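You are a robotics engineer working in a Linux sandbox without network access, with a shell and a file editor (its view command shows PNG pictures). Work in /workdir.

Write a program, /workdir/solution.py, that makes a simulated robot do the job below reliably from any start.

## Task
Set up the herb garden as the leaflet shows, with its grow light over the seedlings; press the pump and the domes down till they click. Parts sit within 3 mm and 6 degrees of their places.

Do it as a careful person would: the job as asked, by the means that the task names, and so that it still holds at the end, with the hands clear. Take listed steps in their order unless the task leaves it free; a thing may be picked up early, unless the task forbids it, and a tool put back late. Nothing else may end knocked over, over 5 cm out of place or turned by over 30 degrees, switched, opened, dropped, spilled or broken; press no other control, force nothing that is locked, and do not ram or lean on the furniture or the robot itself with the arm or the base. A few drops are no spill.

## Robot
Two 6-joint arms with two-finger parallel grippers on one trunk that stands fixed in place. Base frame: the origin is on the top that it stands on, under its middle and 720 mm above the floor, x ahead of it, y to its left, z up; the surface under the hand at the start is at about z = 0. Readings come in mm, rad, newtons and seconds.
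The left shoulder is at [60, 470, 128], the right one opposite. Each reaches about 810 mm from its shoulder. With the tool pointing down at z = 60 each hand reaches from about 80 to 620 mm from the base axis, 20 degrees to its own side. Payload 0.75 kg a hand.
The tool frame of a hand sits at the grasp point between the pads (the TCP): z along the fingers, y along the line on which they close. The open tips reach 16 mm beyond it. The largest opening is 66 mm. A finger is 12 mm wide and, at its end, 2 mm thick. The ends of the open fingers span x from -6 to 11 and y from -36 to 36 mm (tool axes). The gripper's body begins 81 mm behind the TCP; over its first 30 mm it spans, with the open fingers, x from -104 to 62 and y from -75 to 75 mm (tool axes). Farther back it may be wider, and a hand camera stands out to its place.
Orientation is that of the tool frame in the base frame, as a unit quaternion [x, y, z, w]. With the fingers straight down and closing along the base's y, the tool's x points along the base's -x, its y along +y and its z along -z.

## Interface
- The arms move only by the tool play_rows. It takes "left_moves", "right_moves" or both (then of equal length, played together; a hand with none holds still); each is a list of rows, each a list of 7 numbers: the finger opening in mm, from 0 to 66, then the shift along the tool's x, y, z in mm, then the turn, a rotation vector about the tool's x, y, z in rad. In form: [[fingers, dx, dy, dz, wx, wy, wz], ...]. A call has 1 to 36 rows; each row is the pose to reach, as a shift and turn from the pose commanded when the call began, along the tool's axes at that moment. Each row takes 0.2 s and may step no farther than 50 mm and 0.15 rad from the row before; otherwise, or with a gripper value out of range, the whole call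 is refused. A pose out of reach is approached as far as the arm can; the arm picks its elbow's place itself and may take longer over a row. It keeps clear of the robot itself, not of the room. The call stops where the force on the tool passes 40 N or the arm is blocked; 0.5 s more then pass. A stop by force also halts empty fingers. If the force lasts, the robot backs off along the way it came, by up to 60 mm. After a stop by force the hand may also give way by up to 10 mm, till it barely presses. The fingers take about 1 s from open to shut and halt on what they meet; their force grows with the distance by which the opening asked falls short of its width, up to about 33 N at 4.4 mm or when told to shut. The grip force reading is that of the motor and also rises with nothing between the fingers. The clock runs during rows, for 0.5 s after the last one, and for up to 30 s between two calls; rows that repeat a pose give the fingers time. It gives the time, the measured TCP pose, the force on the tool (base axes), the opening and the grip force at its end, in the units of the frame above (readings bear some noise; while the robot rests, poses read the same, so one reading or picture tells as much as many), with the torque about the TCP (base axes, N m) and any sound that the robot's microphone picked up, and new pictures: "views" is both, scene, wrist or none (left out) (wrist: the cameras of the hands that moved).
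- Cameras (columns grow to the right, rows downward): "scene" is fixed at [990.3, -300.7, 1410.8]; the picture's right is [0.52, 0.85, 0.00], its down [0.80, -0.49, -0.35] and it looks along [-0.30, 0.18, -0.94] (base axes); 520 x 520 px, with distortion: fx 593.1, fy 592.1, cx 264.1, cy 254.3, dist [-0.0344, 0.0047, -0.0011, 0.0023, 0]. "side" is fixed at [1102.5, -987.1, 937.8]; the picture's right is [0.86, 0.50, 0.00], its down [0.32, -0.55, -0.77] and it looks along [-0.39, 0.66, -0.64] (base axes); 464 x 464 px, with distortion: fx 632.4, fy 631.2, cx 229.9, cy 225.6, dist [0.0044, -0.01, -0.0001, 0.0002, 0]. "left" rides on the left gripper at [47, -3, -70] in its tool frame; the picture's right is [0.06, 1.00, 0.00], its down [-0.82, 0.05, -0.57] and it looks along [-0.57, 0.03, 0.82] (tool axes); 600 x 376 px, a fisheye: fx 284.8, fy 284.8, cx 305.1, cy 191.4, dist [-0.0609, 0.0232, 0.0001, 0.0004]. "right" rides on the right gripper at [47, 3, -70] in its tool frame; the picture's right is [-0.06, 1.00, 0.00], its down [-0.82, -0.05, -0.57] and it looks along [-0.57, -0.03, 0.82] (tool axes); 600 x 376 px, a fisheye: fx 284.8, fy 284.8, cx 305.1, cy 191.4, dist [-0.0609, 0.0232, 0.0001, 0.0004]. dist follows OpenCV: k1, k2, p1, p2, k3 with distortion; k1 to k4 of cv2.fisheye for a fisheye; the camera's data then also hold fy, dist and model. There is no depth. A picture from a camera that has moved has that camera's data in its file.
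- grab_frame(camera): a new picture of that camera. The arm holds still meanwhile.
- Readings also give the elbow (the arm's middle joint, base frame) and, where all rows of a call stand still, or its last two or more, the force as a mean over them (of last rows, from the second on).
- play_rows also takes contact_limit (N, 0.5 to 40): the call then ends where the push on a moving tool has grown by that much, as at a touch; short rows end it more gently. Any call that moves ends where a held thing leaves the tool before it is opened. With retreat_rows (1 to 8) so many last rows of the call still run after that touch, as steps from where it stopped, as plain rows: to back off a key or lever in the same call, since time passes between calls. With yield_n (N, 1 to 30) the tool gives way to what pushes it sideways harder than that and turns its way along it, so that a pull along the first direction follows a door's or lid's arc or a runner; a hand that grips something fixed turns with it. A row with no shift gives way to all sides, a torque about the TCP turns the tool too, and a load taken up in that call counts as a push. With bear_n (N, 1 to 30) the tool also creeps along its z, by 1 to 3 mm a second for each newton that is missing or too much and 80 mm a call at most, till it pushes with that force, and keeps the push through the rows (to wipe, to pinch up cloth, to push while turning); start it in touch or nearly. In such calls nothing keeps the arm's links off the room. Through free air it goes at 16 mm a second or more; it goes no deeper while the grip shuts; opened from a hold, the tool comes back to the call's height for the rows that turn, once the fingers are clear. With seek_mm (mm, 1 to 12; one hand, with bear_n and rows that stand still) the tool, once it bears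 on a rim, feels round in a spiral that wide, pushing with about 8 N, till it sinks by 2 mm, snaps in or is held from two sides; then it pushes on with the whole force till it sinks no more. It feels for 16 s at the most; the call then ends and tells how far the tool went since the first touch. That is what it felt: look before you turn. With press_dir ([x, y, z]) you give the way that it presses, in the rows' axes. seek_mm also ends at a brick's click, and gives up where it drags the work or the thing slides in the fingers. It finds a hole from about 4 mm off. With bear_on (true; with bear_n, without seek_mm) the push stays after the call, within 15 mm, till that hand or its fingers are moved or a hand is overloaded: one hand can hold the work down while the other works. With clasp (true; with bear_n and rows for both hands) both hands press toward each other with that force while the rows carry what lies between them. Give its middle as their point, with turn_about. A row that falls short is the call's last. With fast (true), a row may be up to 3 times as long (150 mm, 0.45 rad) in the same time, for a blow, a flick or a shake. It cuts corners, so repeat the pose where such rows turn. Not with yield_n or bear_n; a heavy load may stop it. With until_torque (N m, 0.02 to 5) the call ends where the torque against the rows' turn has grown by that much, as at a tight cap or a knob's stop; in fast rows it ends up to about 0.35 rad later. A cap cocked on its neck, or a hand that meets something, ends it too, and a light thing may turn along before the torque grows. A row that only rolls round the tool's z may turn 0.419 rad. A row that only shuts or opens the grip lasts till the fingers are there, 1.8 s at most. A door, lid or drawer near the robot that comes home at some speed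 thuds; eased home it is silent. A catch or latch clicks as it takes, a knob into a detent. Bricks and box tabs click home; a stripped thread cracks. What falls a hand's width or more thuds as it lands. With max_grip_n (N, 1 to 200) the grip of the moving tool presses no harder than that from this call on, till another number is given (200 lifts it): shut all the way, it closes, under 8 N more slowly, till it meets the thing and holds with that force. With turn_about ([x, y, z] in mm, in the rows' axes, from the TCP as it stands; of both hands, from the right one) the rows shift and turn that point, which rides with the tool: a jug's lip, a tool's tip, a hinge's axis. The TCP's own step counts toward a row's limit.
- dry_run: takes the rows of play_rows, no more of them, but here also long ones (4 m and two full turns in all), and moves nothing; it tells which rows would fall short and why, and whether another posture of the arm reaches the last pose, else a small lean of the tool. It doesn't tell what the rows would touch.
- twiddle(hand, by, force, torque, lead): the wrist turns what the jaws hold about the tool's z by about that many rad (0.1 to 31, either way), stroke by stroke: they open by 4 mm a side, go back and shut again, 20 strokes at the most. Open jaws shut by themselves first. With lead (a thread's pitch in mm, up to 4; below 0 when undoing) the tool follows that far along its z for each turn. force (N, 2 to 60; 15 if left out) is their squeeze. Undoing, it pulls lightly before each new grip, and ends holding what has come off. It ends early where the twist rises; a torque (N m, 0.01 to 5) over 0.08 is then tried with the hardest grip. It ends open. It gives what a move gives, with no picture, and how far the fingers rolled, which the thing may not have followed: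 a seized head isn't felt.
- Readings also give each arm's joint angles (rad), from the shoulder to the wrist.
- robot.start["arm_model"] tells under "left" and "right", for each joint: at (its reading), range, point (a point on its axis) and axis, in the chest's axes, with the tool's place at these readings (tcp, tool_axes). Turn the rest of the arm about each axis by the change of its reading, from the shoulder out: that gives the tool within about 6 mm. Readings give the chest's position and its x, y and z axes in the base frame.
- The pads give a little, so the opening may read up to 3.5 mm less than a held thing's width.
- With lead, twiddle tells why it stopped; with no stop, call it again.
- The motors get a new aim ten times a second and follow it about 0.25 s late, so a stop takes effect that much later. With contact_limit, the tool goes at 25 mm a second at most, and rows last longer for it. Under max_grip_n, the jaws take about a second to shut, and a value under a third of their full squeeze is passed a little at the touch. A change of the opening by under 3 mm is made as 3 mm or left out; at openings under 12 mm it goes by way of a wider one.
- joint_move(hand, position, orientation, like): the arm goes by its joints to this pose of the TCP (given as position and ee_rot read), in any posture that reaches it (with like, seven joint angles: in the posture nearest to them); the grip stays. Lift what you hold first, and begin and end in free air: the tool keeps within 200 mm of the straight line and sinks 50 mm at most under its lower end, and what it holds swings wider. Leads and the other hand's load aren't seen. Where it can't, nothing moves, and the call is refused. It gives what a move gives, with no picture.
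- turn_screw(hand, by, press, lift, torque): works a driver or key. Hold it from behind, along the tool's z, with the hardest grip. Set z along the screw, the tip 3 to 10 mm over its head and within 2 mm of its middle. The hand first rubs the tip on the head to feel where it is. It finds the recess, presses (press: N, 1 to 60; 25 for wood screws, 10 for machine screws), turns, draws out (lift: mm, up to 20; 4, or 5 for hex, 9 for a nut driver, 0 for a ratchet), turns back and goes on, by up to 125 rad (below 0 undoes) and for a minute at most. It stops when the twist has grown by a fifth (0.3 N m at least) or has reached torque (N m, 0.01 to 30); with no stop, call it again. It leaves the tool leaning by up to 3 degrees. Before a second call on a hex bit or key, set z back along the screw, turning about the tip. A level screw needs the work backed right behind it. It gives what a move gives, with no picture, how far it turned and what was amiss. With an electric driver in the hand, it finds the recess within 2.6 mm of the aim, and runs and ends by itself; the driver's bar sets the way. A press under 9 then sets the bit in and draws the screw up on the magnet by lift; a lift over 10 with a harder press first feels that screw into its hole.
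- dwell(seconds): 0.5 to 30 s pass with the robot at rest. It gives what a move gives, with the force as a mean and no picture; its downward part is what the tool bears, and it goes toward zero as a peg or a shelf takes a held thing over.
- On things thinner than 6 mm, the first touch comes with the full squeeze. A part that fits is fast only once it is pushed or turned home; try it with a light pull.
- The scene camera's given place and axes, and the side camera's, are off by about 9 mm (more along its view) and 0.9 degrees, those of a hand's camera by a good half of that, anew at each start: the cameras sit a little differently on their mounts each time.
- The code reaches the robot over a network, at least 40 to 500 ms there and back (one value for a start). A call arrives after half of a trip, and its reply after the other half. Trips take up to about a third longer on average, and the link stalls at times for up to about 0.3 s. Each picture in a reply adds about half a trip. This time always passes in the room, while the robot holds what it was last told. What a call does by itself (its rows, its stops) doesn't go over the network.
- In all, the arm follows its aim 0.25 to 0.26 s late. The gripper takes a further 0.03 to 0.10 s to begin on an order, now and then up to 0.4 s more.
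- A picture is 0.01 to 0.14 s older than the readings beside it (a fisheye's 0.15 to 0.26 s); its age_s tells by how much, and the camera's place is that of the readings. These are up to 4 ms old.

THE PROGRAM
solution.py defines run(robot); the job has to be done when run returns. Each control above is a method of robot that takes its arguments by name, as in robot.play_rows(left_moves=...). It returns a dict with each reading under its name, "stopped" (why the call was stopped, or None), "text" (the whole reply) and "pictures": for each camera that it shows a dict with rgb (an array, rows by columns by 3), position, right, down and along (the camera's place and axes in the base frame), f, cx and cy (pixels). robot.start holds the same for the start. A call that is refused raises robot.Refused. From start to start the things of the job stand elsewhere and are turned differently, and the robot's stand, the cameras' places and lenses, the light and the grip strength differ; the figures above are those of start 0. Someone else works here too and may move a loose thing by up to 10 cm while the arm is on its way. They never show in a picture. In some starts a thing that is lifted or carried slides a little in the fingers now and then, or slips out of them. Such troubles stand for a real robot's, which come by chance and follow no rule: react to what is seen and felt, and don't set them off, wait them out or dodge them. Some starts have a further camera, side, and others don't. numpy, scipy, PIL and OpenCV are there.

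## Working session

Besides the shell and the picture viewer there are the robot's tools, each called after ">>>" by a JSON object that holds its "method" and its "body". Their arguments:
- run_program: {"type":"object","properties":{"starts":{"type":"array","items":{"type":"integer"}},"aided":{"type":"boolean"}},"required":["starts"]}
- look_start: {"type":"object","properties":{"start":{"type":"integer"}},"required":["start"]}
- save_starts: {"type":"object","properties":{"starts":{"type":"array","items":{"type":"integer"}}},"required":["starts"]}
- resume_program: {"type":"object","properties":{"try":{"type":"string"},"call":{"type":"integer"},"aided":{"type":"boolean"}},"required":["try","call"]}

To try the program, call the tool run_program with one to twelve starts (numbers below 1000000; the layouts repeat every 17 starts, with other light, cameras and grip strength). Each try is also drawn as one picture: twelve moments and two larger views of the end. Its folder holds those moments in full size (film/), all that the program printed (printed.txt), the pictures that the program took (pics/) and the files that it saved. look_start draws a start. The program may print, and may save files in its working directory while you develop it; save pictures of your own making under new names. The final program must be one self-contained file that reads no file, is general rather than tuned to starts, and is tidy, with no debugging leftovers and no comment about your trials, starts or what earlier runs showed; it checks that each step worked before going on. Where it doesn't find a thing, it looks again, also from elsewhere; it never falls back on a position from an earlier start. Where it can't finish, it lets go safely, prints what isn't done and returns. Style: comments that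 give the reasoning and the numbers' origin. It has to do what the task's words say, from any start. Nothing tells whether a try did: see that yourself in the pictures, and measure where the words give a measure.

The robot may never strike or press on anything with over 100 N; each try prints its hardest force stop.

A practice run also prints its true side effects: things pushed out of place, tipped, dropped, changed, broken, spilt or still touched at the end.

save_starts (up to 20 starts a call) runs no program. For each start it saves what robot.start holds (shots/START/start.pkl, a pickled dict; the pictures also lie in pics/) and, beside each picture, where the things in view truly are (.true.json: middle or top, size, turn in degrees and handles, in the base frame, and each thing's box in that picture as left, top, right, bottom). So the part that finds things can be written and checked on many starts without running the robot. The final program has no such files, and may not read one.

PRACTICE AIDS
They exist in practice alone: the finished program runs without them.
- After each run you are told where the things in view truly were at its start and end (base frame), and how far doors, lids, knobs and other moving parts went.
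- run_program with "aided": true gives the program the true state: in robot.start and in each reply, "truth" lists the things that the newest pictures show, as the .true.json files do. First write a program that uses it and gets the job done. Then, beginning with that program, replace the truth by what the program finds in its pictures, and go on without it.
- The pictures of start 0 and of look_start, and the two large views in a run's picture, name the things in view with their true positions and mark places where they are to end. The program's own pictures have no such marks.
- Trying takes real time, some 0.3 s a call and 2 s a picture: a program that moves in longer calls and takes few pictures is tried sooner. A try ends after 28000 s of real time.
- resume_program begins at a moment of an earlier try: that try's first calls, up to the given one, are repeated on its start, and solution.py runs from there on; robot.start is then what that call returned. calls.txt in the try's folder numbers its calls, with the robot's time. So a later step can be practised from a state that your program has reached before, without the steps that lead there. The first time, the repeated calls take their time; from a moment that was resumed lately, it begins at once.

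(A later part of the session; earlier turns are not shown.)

```bash
cd /workdir && ls && cat /tmp/o1.txt /tmp/o2.txt && ls runs/032_start3004 && wc -l src/*
```

```text
__pycache__
ba.py
build.py
core.py
dev.py
ds.py
dv.py
e1.py
e10.py
e2.py
e3.py
e4.py
e5.py
e6.py
e7.py
e8.py
e9.py
ed.py
ends
ends.py
final_candidate_1.py
final_candidate_2.py
final_candidate_3.py
fit2.py
fit3.py
fitarm.py
fitj.py
fitj2.py
fric.py
geo.py
kin.py
lg.sh
mock.py
mockd.py
mockd2.py
mockt.py
mont.py
moves.pkl
pics
plan_test.py
plot.py
py
rp.py
runs
shots
solution.py
src
src_024
src_028
src_030
start0
sv.py
tcal.py
truth.py
view
vis.py
0 0 p0  | 0.00/0.00 | 0.00/0.00 t1 | 0.00/0.35 | 0.00/0.35 t1
0 1 p1  | 0.41/0.00 | 0.70/0.38 t2 | 0.28/0.31 | 0.28/0.31 t3
0 2 p2  | 0.71/0.25 | 0.71/0.30 t7 | 0.71/0.00 | 0.71/0.00 t6
0 3 p0  | 0.54/0.22 | 0.54/0.46 t2 | 0.37/0.29 | 0.37/0.29 t1
0 4 p0  | 0.00/0.31 | 0.00/0.38 t2 | 0.00/0.35 | 0.00/0.35 t1
1 0 p0  | 0.00/0.00 | 0.00/0.28 t1 | 0.19/0.20 | 0.19/0.20 t1
1 1 p1  | 0.39/0.38 | 0.39/0.41 t3 | 0.21/0.27 | 0.21/0.27 t4
1 2 p2  | 0.39/0.39 | 0.39/0.44 t9 | 0.21/0.26 | 0.24/0.30 t10
1 3 p0  | 0.73/0.00 | 0.73/0.00 t1 | 0.69/0.00 | 0.69/0.00 t1
1 4 p0  | 0.00/0.04 | 0.00/0.04 t1 | 0.00/0.19 | 0.00/0.19 t1
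1 5 p1  | 0.00/0.00 | 0.00/0.00 t2 | 0.45/0.24 | 0.45/0.24 t2
1 6 p2  | 0.59/0.00 | 0.59/0.35 t9 | 0.62/0.00 | 0.62/0.00 t7
1 7 p0  | 0.64/0.49 | 0.64/0.49 t1 | 0.64/0.50 | 0.64/0.50 t1
2 0 p0  | 0.00/0.40 | 0.00/0.40 t1 | 0.41/0.28 | 0.41/0.28 t1
2 1 p0  | 0.75/0.45 | 0.75/0.47 t2 | 0.75/0.45 | 0.75/0.45 t1
2 2 p0  | 0.79/0.37 | 0.79/0.37 t2 | 0.80/0.29 | 0.80/0.29 t1
2 3 p0  | 0.38/0.29 | 0.40/0.29 t2 | 0.38/0.27 | 0.38/0.27 t1
2 4 p0  | 0.00/0.26 | 0.00/0.26 t2 | 0.00/0.23 | 0.00/0.26 t2
2 5 p1  | 0.00/0.28 | 0.00/0.28 t4 | 0.00/0.23 | 0.00/0.23 t2
2 6 p2  | 0.48/0.45 | 0.48/0.53 t10 | 0.40/0.18 | 0.40/0.18 t8
2 7 p0  | 0.48/0.29 | 0.48/0.33 t2 | 0.66/0.37 | 0.66/0.37 t1
3 0 p0  | 0.00/0.27 | 0.00/0.27 t2 | 0.58/0.28 | 0.58/0.28 t1
3 1 p1  | 0.56/0.32 | 0.56/0.32 t2 | 0.35/0.26 | 0.35/0.26 t2
3 2 p0  | 0.73/0.37 | 0.73/0.37 t1 | 0.73/0.39 | 0.73/0.39 t1
3 3 p0  | 0.00/0.44 | 0.00/0.44 t1 | 0.00/0.22 | 0.00/0.22 t1
3 4 p1  | 0.00/0.23 | 0.00/0.25 t3 | 0.00/0.14 | 0.00/0.15 t3
3 5 p2  | 0.63/0.34 | 0.63/0.34 t9 | 0.63/0.24 | 0.63/0.24 t9
4 0 p0  | 0.56/0.31 | 0.56/0.31 t1 | 0.44/0.31 | 0.44/0.31 t1
4 1 p1  | 0.61/0.41 | 0.61/0.41 t3 | 0.61/0.00 | 0.61/0.00 t2
4 2 p0  | 0.00/0.26 | 0.00/0.26 t1 | 0.00/0.32 | 0.00/0.32 t1
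4 3 p1  | 0.00/0.54 | 0.00/0.54 t5 | 0.00/0.55 | 0.00/0.55 t2
4 4 p0  | 0.00/0.57 | 0.00/0.57 t1 | 0.00/0.57 | 0.00/0.57 t1
4 5 p0  | 0.00/0.00 | 0.00/0.29 t1 | 0.00/0.09 | 0.00/0.09 t1
4 6 p0  | 0.00/0.45 | 0.00/0.45 t1 | 0.00/0.00 | 0.00/0.00 t2
4 7 p1  | 0.00/0.32 | 0.00/0.32 t4 | 0.00/0.00 | 0.00/0.00 t2
4 8 p2  | 0.73/0.28 | 0.73/0.28 t7 | 0.73/0.41 | 0.73/0.41 t7
5 0 p0  | 0.00/0.32 | 0.00/0.32 t1 | 0.00/0.00 | 0.00/0.00 t1
5 1 p1  | 0.00/0.31 | 0.00/0.31 t2 | 0.00/0.18 | 0.00/0.24 t3
5 2 p2  | 0.56/0.42 | 0.56/0.42 t7 | 0.54/0.42 | 0.54/0.42 t6
5 3 p0  | 0.00/0.00 | 0.00/0.00 t1 | 0.00/0.24 | 0.00/0.24 t1
5 4 p1  | 0.00/0.26 | 0.00/0.26 t3 | 0.00/0.27 | 0.00/0.27 t2
5 5 p2  | 0.58/0.56 | 0.58/0.56 t10 | 0.69/0.48 | 0.69/0.48 t6
5 6 p0  | 0.00/0.31 | 0.00/0.31 t1 | 0.00/0.23 | 0.00/0.23 t1
5 7 p1  | 0.68/0.33 | 0.68/0.37 t3 | 0.68/0.37 | 0.68/0.37 t2
6 0 p0  | 0.67/0.54 | 0.67/0.54 t1 | 0.85/0.50 | 0.85/0.50 t1
6 1 p0  | 0.67/0.48 | 0.67/0.48 t1 | 0.67/0.46 | 0.67/0.46 t1
6 2 p0  | 0.77/0.32 | 0.77/0.32 t1 | 0.77/0.00 | 0.77/0.00 t1
calls.txt
film
film.png
pics
printed.txt
probe_left.png
probe_right.png
probe_scene.png
probe_side.png
solution.py
   175 src/10_geometry.py
    66 src/20_camera.py
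   128 src/30_calibration.py
   172 src/40_arm.py
   158 src/50_shapes.py
   126 src/55_parts.py
   220 src/60_vision.py
   206 src/65_search.py
   434 src/70_planning.py
   258 src/80_survey.py
   587 src/90_job.py
  2530 total
```

```bash
cd /workdir && cat src/80_survey*
```

```text
# ------------------------------------------------------- looking at the table

STOCK = {"leaflet": 1, "tank": 1, "deck": 1, "light": 1, "pot": 3, "pump": 1, "float": 1, "dome": 3, "seedling": 3}
TABLE_LOW, TABLE_HIGH = np.array([150, -660]), np.array([720, 660])     # as far as the arms could work
COARSE, FINE = (8, 6, 4, 3, 2, 1.5, 1.2), (4, 3, 2, 1.5, 1.2)           # how far the rounds of a fit seek

# Postures of the right arm for the first look round; the left arm mirrors them. They turn every joint
# widely, for the calibration, and keep the hand 170 mm up, over all that lies on the table. Each gives
# waist angle, reach and height of the hand, heading of its lean off the waist, lean and roll.
ROUND_TRIP = [(0, 380, 240, 0, 10, 0), (-5, 520, 200, 0, 25, 0), (-8, 470, 270, 0, 25, 120), (-12, 330, 270, 0, 5, 165),
              (12, 430, 300, 0, 20, 150), (25, 560, 230, 35, 35, 60), (30, 590, 260, 0, 45, 160), (48, 500, 280, 0, 30, 130),
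              (45, 600, 260, 0, 55, 0), (35, 430, 220, -40, 15, -50), (42, 520, 210, 0, 10, -100), (20, 500, 190, -55, 30, -150),
              (45, 380, 260, 0, 5, -150), (28, 330, 330, 0, 45, 0), (8, 450, 260, 50, 40, 100), (20, 360, 200, 0, -10, 150),
              (15, 300, 270, 0, -10, 0)]


def round_trip_posture(side, waist, reach, height, heading, lean, roll):
    waist, heading, roll = np.array([waist, heading, roll]) * (DEG if side == "right" else -DEG)
    place = SHOULDER[side] * [1, 1, 0] + [reach * np.cos(waist), reach * np.sin(waist), height]
    return joints_for(side, pose(place, hand_axes(waist + heading, lean * DEG, roll - heading)))


def right_edge(views, height):
    """The y of the table's right end: the line on which the pictures agree that wood and floor meet."""
    xs, ys = np.r_[170:320:10, 600:680:10], np.arange(-700, -440, 2.0)
    points = np.stack([*np.meshgrid(xs, ys, indexing="ij"), np.full((len(xs), len(ys)), height)], -1)
    steps, counts = np.zeros((len(ys) - 4, 3)), np.full(len(ys) - 4, 20.0)
    for view in views:
        pixels = view.project(points)
        seen = in_picture(view, points) & (sample(free_pixels(view), pixels) > 0) & (norm(points - view.place) < 600)
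        tint = sample(tints(view), pixels)
        seen = seen[:, 4:] & seen[:, :-4]
        steps += (np.clip((tint[:, 4:] - tint[:, :-4]) * [1, 1, 0.3], -0.1, 0.1) * seen[..., None]).sum(0)
        counts += seen.sum(0)
    return ys[2 + (norm(steps) / counts).argmax()]


def block(kind, low, high):
    """A space to keep out of."""
    return Thing(kind, np.eye(4), Shape().box(low, high, pitch=500))


def some_points(thing):
    return apply(thing.pose, thing.shape.skin[::len(thing.shape.skin) // 24 + 1])


def verdict(thing, least=0.42):
    """Whether the last fit found the thing, in the newest picture too; None if the pictures show too little of
    its place. Glass has a faint outline."""
    if thing.shown < 15:
        return None
    return bool(min(thing.support, thing.supports[-1] + 0.1) > least * (0.8 if thing.kind == "dome" else 1))


class Watcher(Bench):
    """Moves the arms through free air, and keeps what is known of the table true."""

    def __init__(self, robot):
        super().__init__(robot)
        self.garden = []            # the tank and the parts that are in it
        self.first_place = None     # where the tank stood when it was first seen

    @property
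    def tank(self):
        return self.garden[0]

    @property
    def scenery(self):
        """What stands still and can be seen."""
        return [thing for thing in self.things if thing.kind in STOCK and not self.holder(thing)]

    def holder(self, part):
        return next((arm for arm in self.arms.values() if arm.held is part), None)

    @contextlib.contextmanager
    def keeping_off(self, blocks):
        self.things += blocks
        try:
            yield
        finally:
            self.things = [thing for thing in self.things if thing not in blocks]

    def go(self, arm, goal):
        if np.isnan(goal).any():
            raise Trouble(f"a place is out of the {arm.side} arm's reach")
        path = self.route(arm, goal)
        if path is None and not self.other(arm).held:
            self.park(self.other(arm))
            path = self.route(arm, goal)
        if path is None:
            raise Trouble(f"no free way for the {arm.side} arm")
        if path:
            arm.follow(path)

    def park(self, arm):
        """Take an arm out of the other one's way."""
        goal = round_trip_posture(arm.side, 5, 330, 270, 0, 10, np.clip(arm.q[5] / DEG, -120, 120) * (1 if arm.side == "right" else -1))
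        if np.abs(goal - arm.q)[:5].max() > 0.05:
            path = self.route(arm, goal)
            if path is None:
                raise Trouble(f"the {arm.side} arm can't get clear")
            arm.follow(path)

    def look(self, arm):
        view = View(arm.side, self.robot.grab_frame(camera=arm.side)["pictures"][arm.side])
        view.q = arm.reading
        view.cover = [Thing("fingers", arm.tool, hand_shape(round(arm.opening), False)), *self.other(arm).pieces()]
        view.cover += [Thing(thing.kind, thing.pose, original=thing) for thing in self.things if self.holder(thing)]
        arm.locate(view)
        return view

    def take_stand(self, arm, subject, points, distance, earlier, steep):
        """Go where the camera sees a subject's points from a new side, further off if need be; tells whether there was a way."""
        for stretch in (1, 1.5):
            for goal in itertools.islice(self.vantages(arm, subject, points, distance * stretch, earlier, steep), 3):
                path = self.route(arm, goal)
                if path:
                    arm.follow(path)
                    return True
        return False

    def study(self, arm, subject, points, distance, count, earlier=(), steep=0.6):
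        """The earlier views and so many more of a subject's points, as far as there is a way."""
        views = list(earlier)
        for _ in range(count):
            if self.take_stand(arm, subject, points, distance, views, steep):
                views.append(self.look(arm))
        return views

    def look_round(self, shuffle):
        """Pictures of the whole table from the free hands; with shuffle, from other places than before."""
        views = []
        for arm in self.arms.values():
            if arm.held:
                continue
            for stop in ROUND_TRIP:
                stop = stop + shuffle * self.random.uniform([-6, -40, 0, -15, -12, -25], [6, 40, 30, 15, 8, 25])
                goal = round_trip_posture(arm.side, *stop)
                path = np.isfinite(strain(goal)) and self.arm_gaps(arm, [goal])[0] > MARGIN and self.route(arm, goal)
                if path:
                    arm.follow(path)
                    views.append(self.look(arm))
            self.park(arm)
        return views

    def calibrate(self, views):
        mounts = {side: arm.mount for side, arm in self.arms.items()}
        errors = adjust(views, [features(view, free_pixels(view)) for view in views], mounts)
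        for side, arm in self.arms.items():
            own = [view for view in views if view.name == side]
            arm.errors, arm.cast = errors[side], colour_cast(own)
            for view in own:
                arm.locate(view)
                view.cache.clear()

    def survey(self):
        """Calibrate the arms and find everything on the table."""
        # Until then the arms keep over a slab as high as the parts, and off the places where leaflet and chair can be.
        self.things = [block("unknown", *corners) for corners in (
            ((150, -700, 0), (720, 700, 125)), ((0, -350, 0), (190, 350, 270)), ((270, -1000, 0), (365, -490, 165)))]
        for arm in self.arms.values():
            self.park(arm)
        views = []
        for attempt in range(3):
            views = views[-34:] + self.look_round(shuffle=attempt > 0)
            self.calibrate(views)
            volume, found = Volume(views, TABLE_LOW, TABLE_HIGH, BOARD / 2), []
            for kind, count in STOCK.items():
                for _ in range(count):
                    thing = search(kind, volume, found)
                    if thing:
                        found.append(thing)
                        volume.take_out(thing)
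            missing = [kind for kind, count in STOCK.items() if sum(thing.kind == kind for thing in found) < count]
            if not missing:
                break
        else:
            raise Trouble("can't find: " + ", ".join(missing))
        self.garden = [thing for thing in found if thing.kind == "tank"]
        self.table, self.first_place = self.tank.pose[2, 3], self.tank.centre
        # The back of a chair stands against the table's right end.
        edge = min(right_edge(views, self.table), min(thing.corners[:, 1].min() for thing in found))
        self.things = found + [block("chair", (275, -1100, -50), (362, edge + 8, 165))]

    def refit(self, thing, views, reaches=COARSE):
        """Fit a thing to new pictures, the tank with all that is in it, and give the verdict. If they don't bear it out,
        nothing changes."""
        group = self.garden if thing is self.tank else [thing]
        before = [member.pose for member in group]
        tilt = {"tank": 0.3, "deck": 2, "light": 2}.get(thing.kind, 6)
        lean = np.cross(thing.pose[:3, 2], Z)
        if thing.kind in ROUND and thing.pose[2, 2] > np.cos(5 * DEG):       # what nearly stands upright most likely does
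            thing.pose, tilt = pose(thing.centre) @ pose(axes=turn(lean)) @ pose(-thing.centre) @ thing.pose, 1.5
        fit([Freedom(group, pose(thing.centre), [tilt, tilt, 5, 4, 4, 3])], views, self.scenery, reaches)
        if verdict(thing):
            set_way_round(thing, views, self.scenery)
            return True
        for member, frame in zip(group, before):
            member.pose = frame
        return verdict(thing)

    def inspect(self, arm, thing):
        """Measure a thing with the camera of the arm that is to work on it, since the two arms disagree by some
        millimetres. Whatever has gone from its place, there or close by, is sought. Gives the views."""
        views = self.study(arm, thing, some_points(thing), 110 + 0.6 * thing.radius, 2)
        if not self.refit(thing, views):
            views = self.study(arm, thing, some_points(thing), 150 + 0.6 * thing.radius, 1, views)
            found = self.refit(thing, views)
            if found is None or (self.holder(thing) and not found):
                raise Trouble(f"the {thing.kind} can't be seen well")
            if not found:
                self.find_again(thing)
                raise Trouble(f"the {thing.kind} was not where it had been")
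        for other in self.scenery:
            if other is not thing and other.kind in LEVEL and other not in self.garden and norm(other.centre - thing.centre) < 160 + other.radius:
                shown = presence(other, views, self.scenery)
                if shown is not None and shown < 0.25:
                    self.find_again(other)
        return views

    def find_again(self, thing):
        """Seek a thing that was moved or has fallen: round its last place, then further off, then all over the table."""
        group = self.garden if thing is self.tank else [thing]
        kind = "closed tank" if any(member.kind == "deck" for member in group[1:]) else thing.kind
        place, views = np.r_[thing.centre[:2], self.table + 20], []
        self.things = [other for other in self.things if other not in group]
        # Meanwhile the arms keep out of where it may be: 100 mm round, as far as another worker would move it.
        half = (thing.high - thing.low).max() / 2 + 100
        top = self.table + 25 + (max(member.corners[:, 2].max() for member in group) if thing is self.tank else min(thing.high[2], 105))
        try:
            with self.keeping_off([block("unknown", place - [half, half, 20], np.r_[place[:2] + half, top])]):
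                for reach in (half + 30, half + 200, 1000):
                    if reach < 1000:
                        arm = min(self.arms.values(), key=lambda arm: norm(SHOULDER[arm.side] - place) + 300 * bool(arm.held))
                        if not self.other(arm).held:
                            self.park(self.other(arm))
                        ring = place + 0.4 * reach * np.array([X, Y, -X, -Y, 0 * X])
                        views = self.study(arm, thing, ring, 190 + 0.3 * reach, 4, views, steep=0.4)
                    else:
                        views += self.look_round(shuffle=True)
                    spaces = [(np.maximum(place[:2] - reach, TABLE_LOW), np.minimum(place[:2] + reach, TABLE_HIGH), BOARD / 2)]
                    if thing is not self.tank:      # it may also lie on the garden
                        spaces.append((self.tank.corners.min(0)[:2] - 40, self.tank.corners.max(0)[:2] + 40, DECK_TOP))
                    for low, high, base in spaces:
                        volume = Volume(views, low, high, self.table + base)
                        for other in self.scenery:
                            volume.take_out(other)
                        found = search(kind, volume, self.scenery, thing.pose if reach < 1000 else None)
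                        if found:
                            move = found.pose @ inverse(thing.pose)
                            for member in group:
                                member.pose = move @ member.pose
                            return
        finally:
            self.things += group
        raise Lost(f"can't find the {thing.kind} again")
```

```bash
cd /workdir && cat src/70_planning*
```

```text
# ---------------------------------------------------------------- planning

MARGIN = 12.0       # free space round a travelling arm, which cuts corners by some millimetres
BOARD = 8.0         # the boards on which the parts are laid out are this thick
# The links as balls: how far along the line from shoulder to elbow (-1 to 0) and on to the wrist (0 to 1), how far
# aside, and the radius. They are flat, and widest at the elbow with its two motors.
BALLS = np.array([(along, sign * 26, 25) for along in np.arange(-0.5, 0, 0.1) for sign in (1, -1)]
                 + [(along, sign * (30 - 45 * along), 30) for along in np.arange(0, 0.65, 0.09) for sign in (1, -1)]
                 + [(0.72, 0, 45), (0.82, 0, 45), (0.91, 0, 36), (1, 0, 35)])
SWEEP = np.array([650, 650, 500, 280, 280, 130])       # how far from each joint's axis the arm reaches
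CONTACT = np.array([2.5, 0, 10])        # the middle of the pads' ends, in the tool's frame
LENS = np.array([47.0, 0, -70])         # and the camera's place


def strain(q):
    """How awkward postures are: infinite near a joint's limit, a stretched elbow or a straight wrist."""
    bend = q[..., 2] - CRANK
    fine = ((q > JOINT_LOW + 0.12) & (q < JOINT_HIGH - 0.12)).all(-1) & (bend > 0.25) & (q[..., 4] > 0.25) & (np.abs(q[..., 3]) < 2.3)
    return np.where(fine, ramp(bend, 0.6, 0.25) + 0.6 * ramp(q[..., 4], 0.6, 0.25)
                    + 0.15 * np.abs(q[..., 3]) + 0.3 * ramp(np.abs(q[..., 5]), 2, 3), np.inf)


def raised(side, q, height):
    """The posture with the hand so much higher: straight up, or else swung up at the shoulder."""
    tool = forward(side, q)
    straight = joints_for(side, shifted(tool, height * Z))
    if strain(straight) < 1.2 and np.abs(straight - q).max() < 1:
        return straight
    return q - [0, height / norm((tool[:3, 3] - SHOULDER[side])[:2]), 0, 0, 0, 0]


def random_tools(random, side, target, count):
    """Tool poses, yet to be placed, that lean more or less the way from the shoulder to a target, at any roll."""
    toward = target - SHOULDER[side]
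    angles = random.uniform([-1.4, -0.4, -np.pi], [1.4, 1.5, np.pi], (count, 3)) + [np.arctan2(toward[1], toward[0]), 0, 0]
    tools = np.tile(np.eye(4), (count, 1, 1))
    tools[:, :3, :3] = Rotation.from_euler("ZYZ", angles * [1, -1, 1] + [0, np.pi, 0]).as_matrix()
    return tools


class Bench:
    """The table with what stands on it, and the two arms."""

    def __init__(self, robot):
        self.robot = robot
        self.arms = {side: Arm(robot, side) for side in SIDES}
        self.things = []
        self.table = 0.0
        self.random = np.random.default_rng(0)

    def other(self, arm):
        return self.arms["left" if arm.side == "right" else "right"]

    def gaps(self, side, postures, opening, obstacles, load=None, floor=None):
        """For each posture, the least free space round the arm and its load (a thing and its pose in the hand)."""
        chains = [chain(side, q) for q in postures]
        tools = np.array([tool for tool, _, _ in chains])
        skin = hand_shape(round(opening)).skin
        spare = np.where(skin[:, 2] < -60, 2.0, 0)       # the gripper's body is known less well than its fingers
        if load:
            skin, spare = np.vstack([skin, apply(load[1], load[0].shape.skin)]), np.r_[spare, np.zeros(len(load[0].shape.skin))]
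        skin = skin @ tools[:, :3, :3].transpose(0, 2, 1) + tools[:, None, :3, 3]
        shares = np.c_[np.maximum(-BALLS[:, 0], 0), 1 - np.abs(BALLS[:, 0]), np.maximum(BALLS[:, 0], 0), BALLS[:, 1]]
        balls = shares @ np.array([[*points[::2], axes[1]] for _, points, axes in chains])
        gaps = np.minimum((skin[..., 2] - spare).min(1) - (self.table + BOARD if floor is None else floor), 25)
        # The robot won't bring a hand up to the box on which its arm stands.
        gaps = np.minimum(gaps, np.maximum(np.abs(skin - SHOULDER[side])[..., :2].max(-1) - 108, skin[..., 2] - 135).min(1))
        for points, thickness, cap in ((skin, spare, 27), (balls, BALLS[:, 2], 70)):
            low, high = points.min(1) - cap, points.max(1) + cap
            for thing in obstacles:
                corners = thing.corners
                near = ((low < corners.max(0)) & (high > corners.min(0))).all(1)
                if near.any():
                    gaps[near] = np.minimum(gaps[near], (thing.distance(points[near], cap) - thickness).min(1))
        if load and load[0].kind in BALANCE:
            in_hand = np.array([local(tool @ load[1], centres) for tool, centres in zip(tools, balls)])
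            gaps = np.minimum(gaps, (load[0].shape.distance(in_hand) - BALLS[:, 2]).min(1))
        return gaps

    def arm_gaps(self, arm, postures):
        obstacles = [thing for thing in self.things if thing is not arm.held] + self.other(arm).pieces()
        return self.gaps(arm.side, postures, arm.opening, obstacles, arm.held and (arm.held, arm.in_hand))

    def route(self, arm, goal):
        """A free path to a posture, or None. Low and plain ways come first, so that what slips does not fall far."""
        side, start, known = arm.side, arm.q, {}
        ends = list(zip((start, goal), self.arm_gaps(arm, [start, goal])))
        if ends[1][1] < -2.5:       # more than an error of measurement
            return None

        def rows(way):
            path = []
            for a, b in itertools.pairwise(way):
                key = a.tobytes() + b.tobytes()
                if key not in known:
                    known[key] = self.stretch(arm, a, b, ends)
                if known[key] is None:
                    return None
                path += known[key]
            return path

        for a, b in sorted(itertools.product((0, 30, 60, 100, 150, 210), repeat=2), key=lambda pair: sum(pair) + 0.3 * max(pair)):
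            path = rows([start, raised(side, start, a), raised(side, goal, b), goal])
            if path is not None:
                return path
        # Else a tree of random steps grows from either end, till the two see each other.
        trees = [[[start]], [[goal]]]
        for step in range(500):
            tree, other = trees[step % 2], trees[1 - step % 2]
            way = tree[int(len(tree) * self.random.random() ** 0.5)]
            if self.random.random() < 4 / (step / 10 + 5):
                tool = forward(side, way[-1])
                new = joints_for(side, shifted(tool, self.random.uniform(0, 90) * Z - self.random.uniform(0, 120) * tool[:3, 2]))
            else:
                new = way[-1] + self.random.random() * (0.5 * (other[-1][-1] - way[-1]) + self.random.normal(0, [0.3, 0.3, 0.4, 0.6, 0.5, 0.8]))
            if np.isinf(strain(new)) or rows([way[-1], new]) is None:
                continue
            tree.append(way + [new])
            nearest = min(other, key=lambda branch: np.abs(branch[-1] - new) @ SWEEP)
            if rows([new, nearest[-1]]) is not None:
                way = (tree[-1] + nearest[::-1])[::-1 if step % 2 else 1]
                for i in range(len(way) - 2, 0, -1):
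                    if rows([way[i - 1], way[i + 1]]) is not None:
                        del way[i]
                return rows(way)
        return None

    def stretch(self, arm, a, b, ends):
        """The rows from one posture to another, shorter where space is tight; None if they aren't free."""
        sweep = np.abs(b - a) @ SWEEP * (1.5 if arm.held and arm.held.kind in BALANCE else 1)
        if sweep < 0.5:
            return []
        shares = np.linspace(0, 1, int(sweep / 30) + 3)
        postures = a + np.outer(shares, b - a)
        tools = np.array([forward(arm.side, q) for q in postures])
        places = tools[:, :3, 3]
        # Near its ends a path need be no freer than they are.
        wanted = np.min([np.minimum(gap - 2 + 0.05 * norm(places - forward(arm.side, q)[:3, 3]), MARGIN) for q, gap in ends], 0)
        gaps = np.zeros(len(postures))
        for chunk in (np.s_[2::4], np.s_[0::4], np.s_[1::2]):       # most ways fail at the first few postures
            gaps[chunk] = self.arm_gaps(arm, postures[chunk])
            if (gaps[chunk] < wanted[chunk]).any():
                return None
        turns = norm(np.diff(tools[:, :3, :3], axis=0).reshape(-1, 9)) / np.sqrt(2)
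        rows = np.maximum(norm(np.diff(places, axis=0)) / np.clip(1.6 * gaps[1:], 12, 38), turns / 0.125)
        rows = np.r_[0, np.cumsum(rows)]
        return [a + share * (b - a) for share in np.interp(np.linspace(0, rows[-1], int(rows[-1]) + 2)[1:], rows, shares)] + [b]

    def vantages(self, arm, subject, points, distance, earlier, steep):
        """Postures, best first, from which the camera sees a subject's points, and not as in the earlier views."""
        target = points.mean(0)
        tools = random_tools(self.random, arm.side, target, 700)
        sights = tools[:, :3, :3] @ arm.camera[:3, :3] @ unit([0, -0.3, 1])     # the fingers fill the picture's lower half
        stretch = 1 + 0.6 * self.random.random(len(tools)) ** 2
        eyes = target - sights * distance * stretch[:, None]
        tools[:, :3, 3] = eyes - tools[:, :3, :3] @ arm.camera[:3, 3]
        postures = joints_for(arm.side, tools)
        costs = 0.3 * strain(postures) + 0.25 * np.abs(postures - arm.q).max(1) + 1.5 * stretch + (angle_between(sights, -Z) - steep) ** 2
        for view in earlier:
            costs += 2 * ramp(angle_between(sights, target - view.place), 1.1, 0)
        blinds = [thing for thing in self.things + self.other(arm).pieces() if thing not in (subject, arm.held) and thing.kind != "unknown"]
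        order = np.argsort(costs)[:min(200, np.isfinite(costs).sum())]
        costs = [costs[i] + 3 * hidden(eyes[i], points, blinds + [Thing(arm.held.kind, tools[i] @ arm.in_hand)] if arm.held else blinds).mean()
                 for i in order]
        for i in order[np.argsort(costs)]:
            if self.arm_gaps(arm, postures[i:i + 1])[0] > MARGIN + 2:
                yield postures[i]


def opening_for(width):
    return min(OPEN, width + 16)


@functools.cache
def grasps_of(kind):
    """Every tool pose (in the part's frame) in which the hand can close on the part, with width and cost."""
    shape, found = SHAPES[kind], []
    leans = np.arange(0, 140, 7.5) if kind in ROUND else np.arange(-180, 180, 15 if kind == "light" else 7.5)
    for (site, closing, width, depth, cost), lean, flip in itertools.product(GRIPS[kind], leans * DEG, (1, -1)):
        along = turn(closing * lean) @ (X if closing[2] else -Z)
        axes = np.c_[np.cross(flip * closing, along), flip * closing, along]
        grasp = pose(site - axes @ [CONTACT[0], 0, 16 - depth], axes)
        shut, wide = hand_shape(round(width + 1)).skin, hand_shape(round(opening_for(width))).skin
        gaps = [shape.distance(apply(grasp, shut)) + np.where(shut[:, 2] < -60, -5, 1),
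                shape.distance(apply(grasp, wide)) - 1, shape.distance(apply(grasp, wide - 20 * Z)) - 1,
                shape.distance(apply(grasp, [LENS])) - 30]      # any closer, the part would blind the camera
        if min(map(np.min, gaps)) > 0:
            found.append((grasp, width, cost + (0 if kind == "light" else 0.5 * lean ** 2)))
    return tuple(map(np.array, zip(*found)))


def twins_of(kind):
    """The turns about a part's upright axis that leave it the same."""
    count = 24 if kind in ROUND else 2 if kind == "pump" else 1
    return np.array([pose(axes=rot_z(2 * np.pi * k / count)) for k in range(count)])


def lift_for(kind, grasp, width):
    """How far above its place a part has to be let go, for the fingers' sake."""
    if kind not in GUARD:
        return 0.0
    return max(0.0, GUARD[kind] + 3 - apply(grasp, hand_shape(round(width), False).corners)[:, 2].min())


BACK = 35.0         # a hand comes at a part from this far back, and leaves the same way
BACKED = pose(-BACK * Z)
LIFT = 25.0


def parting(kind, width):
    """How far the fingers open in the garden, where there is little room. The light leans a little once it is free."""
    return opening_for(width) if kind == "light" else min(OPEN, width + 9)


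def cramp(gap):
    """The cost of having only so much room round the hand."""
    return 1.2 * ramp(gap, 9, 1)


class Station:
    """A pose of a part, and what it costs to hold it there with each arm, grasp and twin (an entry). The
    costs begin as those of the postures; the room round the hand is checked only for those that get chosen."""

    def __init__(self, bench, part, frame, grasps, final=False):
        self.bench, self.part, self.pose, self.final = bench, part, frame, final
        self.grasps, self.widths, self.own_costs = grasps
        self.rise = CLEAR[part.kind] if final else LIFT
        self.tools = frame @ twins_of(part.kind)[None] @ self.grasps[:, None]
        lifts = np.array([lift_for(part.kind, *pair) if final else 0 for pair in zip(self.grasps, self.widths)])[:, None]
        up = self.tools + pose(self.rise * Z) - np.eye(4)
        self.tools[..., 2, 3] += lifts
        self.floor = min(apply(frame, part.shape.corners)[:, 2].min() + 1, bench.table + BOARD)
        # In the garden the hand leaves upward, unless the light's bar is in the way.
        away = up if final and part.kind != "light" else self.tools @ BACKED
        self.postures = np.array([joints_for(side, np.array([self.tools, away, up])) for side in SIDES])
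        self.costs = strain(self.postures).max(1) + self.own_costs[:, None] + (lifts / 22) ** 2
        self.costs[np.abs(self.postures - self.postures[:, :1]).max((1, 4)) > 0.9] = np.inf
        self.costs += 0.3 * (1 + self.tools[..., 2, 2]) + turning_load(part.kind, frame, self.tools)
        if final:                                   # a part that sits askew in the hand takes some 20 mm more reach
            self.costs += ramp(np.nan_to_num(self.postures[..., 2].min(1)) - CRANK, 0.6, 0.3)
        if final and part.kind == "light":          # held by its bar, it would tilt in the fingers and jam
            self.costs += 3 * ((self.grasps @ pose(CONTACT))[:, 2, 3, None] > 190)
        if final and part.kind != "deck":           # the hand's camera should look toward the part's foot
            cameras = self.grasps @ bench.arms["right"].mount
            self.costs += 0.8 * ramp(angle_between(cameras[:, :3, 2], -cameras[:, :3, 3]), 0.4, 0.7)[:, None]
        # The room between the hand and the table is quickly worked out for all entries, and rules out most.
        self.headroom = self.tools[..., 2, 3] - self.floor + np.array(
            [(tools[:, 2, :3] @ hand_shape(round(parting(part.kind, width))).corners.T).min(1) for tools, width in zip(self.tools, self.widths)])
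        self.costs += np.where(self.headroom > -2, cramp(self.headroom), np.inf)
        self.checked = np.zeros(self.costs.shape, bool)

    def check(self, entry, least=1.0):
        """Add what the lack of room costs."""
        side, grasp, twin = entry
        self.checked[entry] = True
        obstacles = [thing for thing in self.bench.things if thing is not self.part]
        tool, width, gap = self.tools[grasp, twin], self.widths[grasp], np.inf
        openings = (parting(self.part.kind, width) if self.final else opening_for(width), width)
        for end, opening in zip(self.postures[side, 1:, grasp, twin], openings):
            if gap > least:
                path = joints_for(SIDES[side], np.array([tool, *line(tool, forward(SIDES[side], end), 24)]))
                gap = min(gap, self.bench.gaps(SIDES[side], path, opening, obstacles, floor=self.floor).min())
        self.costs[entry] += cramp(gap) - cramp(self.headroom[grasp, twin]) if gap > least else np.inf

    def best(self, side, grasp):
        return side, grasp, int(self.costs[side, grasp].argmin())

    def choose(self, side):
        """The best entry for an arm and the first grasp, or None. What was planned with may have come out
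        a little differently, so the room may be less than a plan asks for."""
        for _ in range(self.costs.shape[2] + 1):
            entry = self.best(SIDES.index(side), 0)
            if np.isinf(self.costs[entry]):
                break
            if self.checked[entry]:
                return entry
            self.check(entry, least=-2.0)
        return None


def turning_load(kind, frame, tools):
    """The cost of a long part's weight, which turns it most easily round the line on which the fingers close."""
    if kind not in BALANCE:
        return 0.0
    torque = np.cross(apply(frame, BALANCE[kind]) - (tools[..., :3, 3] + tools[..., :3, :3] @ CONTACT), Z)
    return (np.sum(torque * tools[..., :3, 1], -1) / 60) ** 2 + (norm(torque) / 120) ** 2


LEG = 2.0       # the cost of setting a part down and taking it anew


def cheapest(start, spots, end):
    """The cheapest checked chain of at most five legs: a list of (station, entry, station, entry), and its cost."""
    stations = [start, *spots, end]
    least = np.array([station.costs.min(2).ravel() for station in stations])
    legs = (least[:, None] + least[None]).min(2) + LEG
    for _ in range(4000):
        np.fill_diagonal(legs, 0)
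        totals = [legs[0]]      # what it costs to get to each station in at most 1, 2, ... legs
        while len(totals) < 5:
            totals.append((totals[-1][:, None] + legs).min(0))
        if np.isinf(totals[-1][-1]):
            break
        stops = [len(stations) - 1]
        for before in totals[-2::-1]:
            stops.append((before + legs[:, stops[-1]]).argmin())
        stops = list(dict.fromkeys([0, *stops[::-1]]))
        chain_, unchecked = [], []
        for i, j in itertools.pairwise(stops):
            side, grasp = np.unravel_index((least[i] + least[j]).argmin(), start.costs.shape[:2])
            chain_.append((stations[i], stations[i].best(side, grasp), stations[j], stations[j].best(side, grasp)))
            unchecked += [k_entry for k_entry in ((i, chain_[-1][1]), (j, chain_[-1][3])) if not stations[k_entry[0]].checked[k_entry[1]]]
        if not unchecked:
            return chain_, totals[-1][-1]
        # The first and the last station are common to all chains, so what they rule out is ruled out for good.
        k, entry = min(unchecked, key=lambda pair: 0 < pair[0] < len(stations) - 1)
        stations[k].check(entry)
        least[k] = stations[k].costs.min(2).ravel()
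        legs[k] = legs[:, k] = (least[k] + least).min(1) + LEG
    return None, np.inf


def spots_for(bench, part, tank, grasps, anywhere):
    """Stations at which a part can be set down. The table is bare along the tank's two sides; anywhere
    else a board's edge may lie under the part, which only flat parts don't mind."""
    obstacles = [thing for thing in bench.things if thing is not part]
    places = apply(tank.pose, [(x, sign * y, 0) for x in (-65, 0, 65) for sign in (1, -1) for y in (105, 130, 155)])
    if anywhere:
        ends = [thing.centre[1] for thing in bench.things if thing.kind in LEVEL] + [-330, 330]
        places = np.vstack([places, bench.random.uniform([300, min(ends), bench.table], [610, max(ends), bench.table], (150, 3))])
    bare = np.arange(len(places)) < 18
    room = np.min([thing.distance(places + 25 * Z, 90) for thing in obstacles], 0) - 0.05 * np.abs(places[:, 0] - 350) + 40 * bare
    chosen = []
    for i in np.argsort(-room):
        if places[i, 0] < 630 and all(norm(places[i] - places[j]) > (50 if bare[i] else 80) for j in chosen):
            chosen.append(i)
    spots = []
    for i, rest in itertools.product(chosen[:12 if anywhere else 4], RESTS[part.kind][:3 if part.kind == "pump" else 2]):
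        upright = abs(rest[2, 2]) > 0.99
        for yaw in [0] if upright and part.kind in ROUND else np.arange(8) * np.pi / (8 if upright and part.kind == "pump" else 4):
            frame = resting(part.kind, rot_z(yaw) @ rest, places[i])
            skin = apply(frame, part.shape.skin)
            if skin[:, 0].max() < 670 and min(thing.distance(skin, 20).min() for thing in obstacles) > MARGIN:
                spots.append(Station(bench, part, frame, grasps))
                spots[-1].costs += 0.3 * (not upright) + (not bare[i]) * (2 if upright and part.kind in ROUND else 0.5)
    return spots


def plan_for(bench, part, tank, start, end):
    """The first leg of the cheapest way from the start to the end, or None."""
    grasps = start.grasps, start.widths, start.own_costs
    legs, cost = cheapest(start, [], end)
    for anywhere, enough in ((False, 2 * LEG + 1.5), (True, 12)):
        if cost > enough and (part.kind != "light" or anywhere):
            legs, cost = min((legs, cost), cheapest(start, spots_for(bench, part, tank, grasps, anywhere), end), key=lambda plan: plan[1])
    return legs, cost


def hand_over_for(bench, part, start, end):
    """For a part too long to be turned on the table: the cheapest pose in the air at which one hand can
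    pass it to the other. Gives the entries at the start and at the end, that pose and the cost."""
    usable = []
    for station in (start, end):
        order = np.array(np.unravel_index(np.argsort(station.costs, None), station.costs.shape)).T
        for entry in order[:min(260, np.isfinite(station.costs).sum())]:
            if not station.checked[tuple(entry)]:
                station.check(tuple(entry))
        usable.append([entry for entry in map(tuple, order) if station.checked[entry] and np.isfinite(station.costs[entry])][:60])
    if not all(usable):
        return None
    frames = np.tile(np.eye(4), (900, 1, 1))
    frames[:, :3, :3] = Rotation.random(len(frames), rng=bench.random).as_matrix()
    frames[:, :3, 3] = bench.random.uniform([330, -120, 250], [520, 120, 380], (len(frames), 3)) - frames[:, :3, :3] @ part.middle
    costs, postures = [], []
    for station, entries in zip((start, end), usable):
        tools = np.array([frames @ station.grasps[grasp] for _, grasp, _ in entries])
        postures.append(np.array([joints_for(SIDES[entry[0]], np.array([tool, tool @ BACKED]))
                                  for entry, tool in zip(entries, tools)]))
        load = np.array([turning_load(part.kind, frame, tools[:, k]) for k, frame in enumerate(frames)]).T
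        travel = np.abs(postures[-1][:, 0] - np.array([station.postures[side, 0, grasp, twin] for side, grasp, twin in entries])[:, None]).sum(-1)
        own = np.array([station.costs[entry] for entry in entries])
        costs.append(strain(postures[-1]).max(1) + load + 0.06 * np.nan_to_num(travel) + own[:, None])
    pairs = []
    for (i, giver), (j, taker) in itertools.product(*map(enumerate, usable)):
        if giver[0] != taker[0] and norm(start.grasps[giver[1], :3, 3] - end.grasps[taker[1], :3, 3]) > 55:
            pairs += [(costs[0][i, k] + costs[1][j, k], i, j, k) for k in np.argsort(costs[0][i] + costs[1][j])[:2]]
    obstacles = [thing for thing in bench.things if thing is not part]
    for cost, i, j, k in sorted(pair for pair in pairs if np.isfinite(pair[0]))[:400]:
        giver, taker = usable[0][i], usable[1][j]
        giving = arm_pieces(SIDES[giver[0]], postures[0][i, 0, k], opening_for(start.widths[giver[1]]))
        if (bench.gaps(SIDES[taker[0]], postures[1][j, :, k], opening_for(end.widths[taker[1]]), obstacles + giving).min() > 20
                and bench.gaps(SIDES[giver[0]], postures[0][i, :, k], OPEN, obstacles, (part, inverse(start.grasps[giver[1]]))).min() > 20):
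            return giver, taker, frames[k], cost + 2 * LEG
    return None


STROKE = 40.0       # how far a fingertip pushes a part that is boxed in


def stroke_for(bench, side, part, tank):
    """The tool's poses at the beginning and the end of a push with shut fingers that gains a part the most room; or None."""
    obstacles = [thing for thing in bench.things if thing is not part]

    def room(points):
        return np.min([thing.distance(points, 90) for thing in obstacles], 0)

    # Fingertips close to the part, each with a way that leads into it and takes it neither into something nor to the table's edge.
    skin, count = apply(part.pose, part.shape.skin), 40000
    floor = skin[:, 2].min() + 1
    tips = bench.random.choice(skin, count) + bench.random.normal(0, 6, (count, 3))
    tips = tips[(np.abs(part.distance(tips, 20) - 7) < 2.5) & (tips[:, 2] > floor + 5) & (room(tips) > 3)]
    ways = unit(bench.random.normal(0, [1, 1, 0], (len(tips), 3)))
    depths = -np.min([part.distance(tips + travel * ways, 20) for travel in (10, 14, 18, 22)], 0)
    gains = np.array([room(part.centre + travel * ways) for travel in (8, STROKE)]) - room(part.centre[None])
    good = (depths > 1.5) & (gains > [[-1.5], [-4]]).all(0) & (part.centre[0] + STROKE * ways[:, 0] < max(620, part.centre[0]))
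    costs = 0.6 * ramp(depths, 6, 1) - gains[1] / STROKE - 0.5 * ways @ unit((part.centre - tank.centre) * [1, 1, 0])
    if not good.any():
        return None
    chosen = bench.random.choice(np.flatnonzero(good), 8000)
    begins = random_tools(bench.random, side, part.centre, len(chosen))
    begins[:, :3, 3] = tips[chosen] - begins[:, :3, :3] @ [CONTACT[0], 0, 14]
    ends = begins.copy()
    ends[:, :3, 3] += STROKE * ways[chosen]
    postures = joints_for(side, np.array([begins @ BACKED, begins, ends, ends @ BACKED]))
    costs = costs[chosen] + 0.3 * strain(postures).max(0) + np.where(np.ptp(postures, axis=0).max(1) < 0.9, 0, np.inf)
    order = np.argsort(costs)[:np.isfinite(costs).sum()]
    for some in np.array_split(order, len(order) // 100 + 1) if len(order) else ():
        for i in some[bench.gaps(side, postures[1, some], 0, obstacles + [part], floor=floor) > 1]:
            ways_in, way_on = np.linspace(postures[0, i], postures[1, i], 4), [*np.linspace(postures[1, i], postures[2, i], 4), postures[3, i]]
            if all(bench.gaps(side, way, 0, things, floor=floor).min() > 1 for way, things in ((ways_in, obstacles + [part]), (way_on, obstacles))):
                return begins[i], ends[i]
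    return None
```

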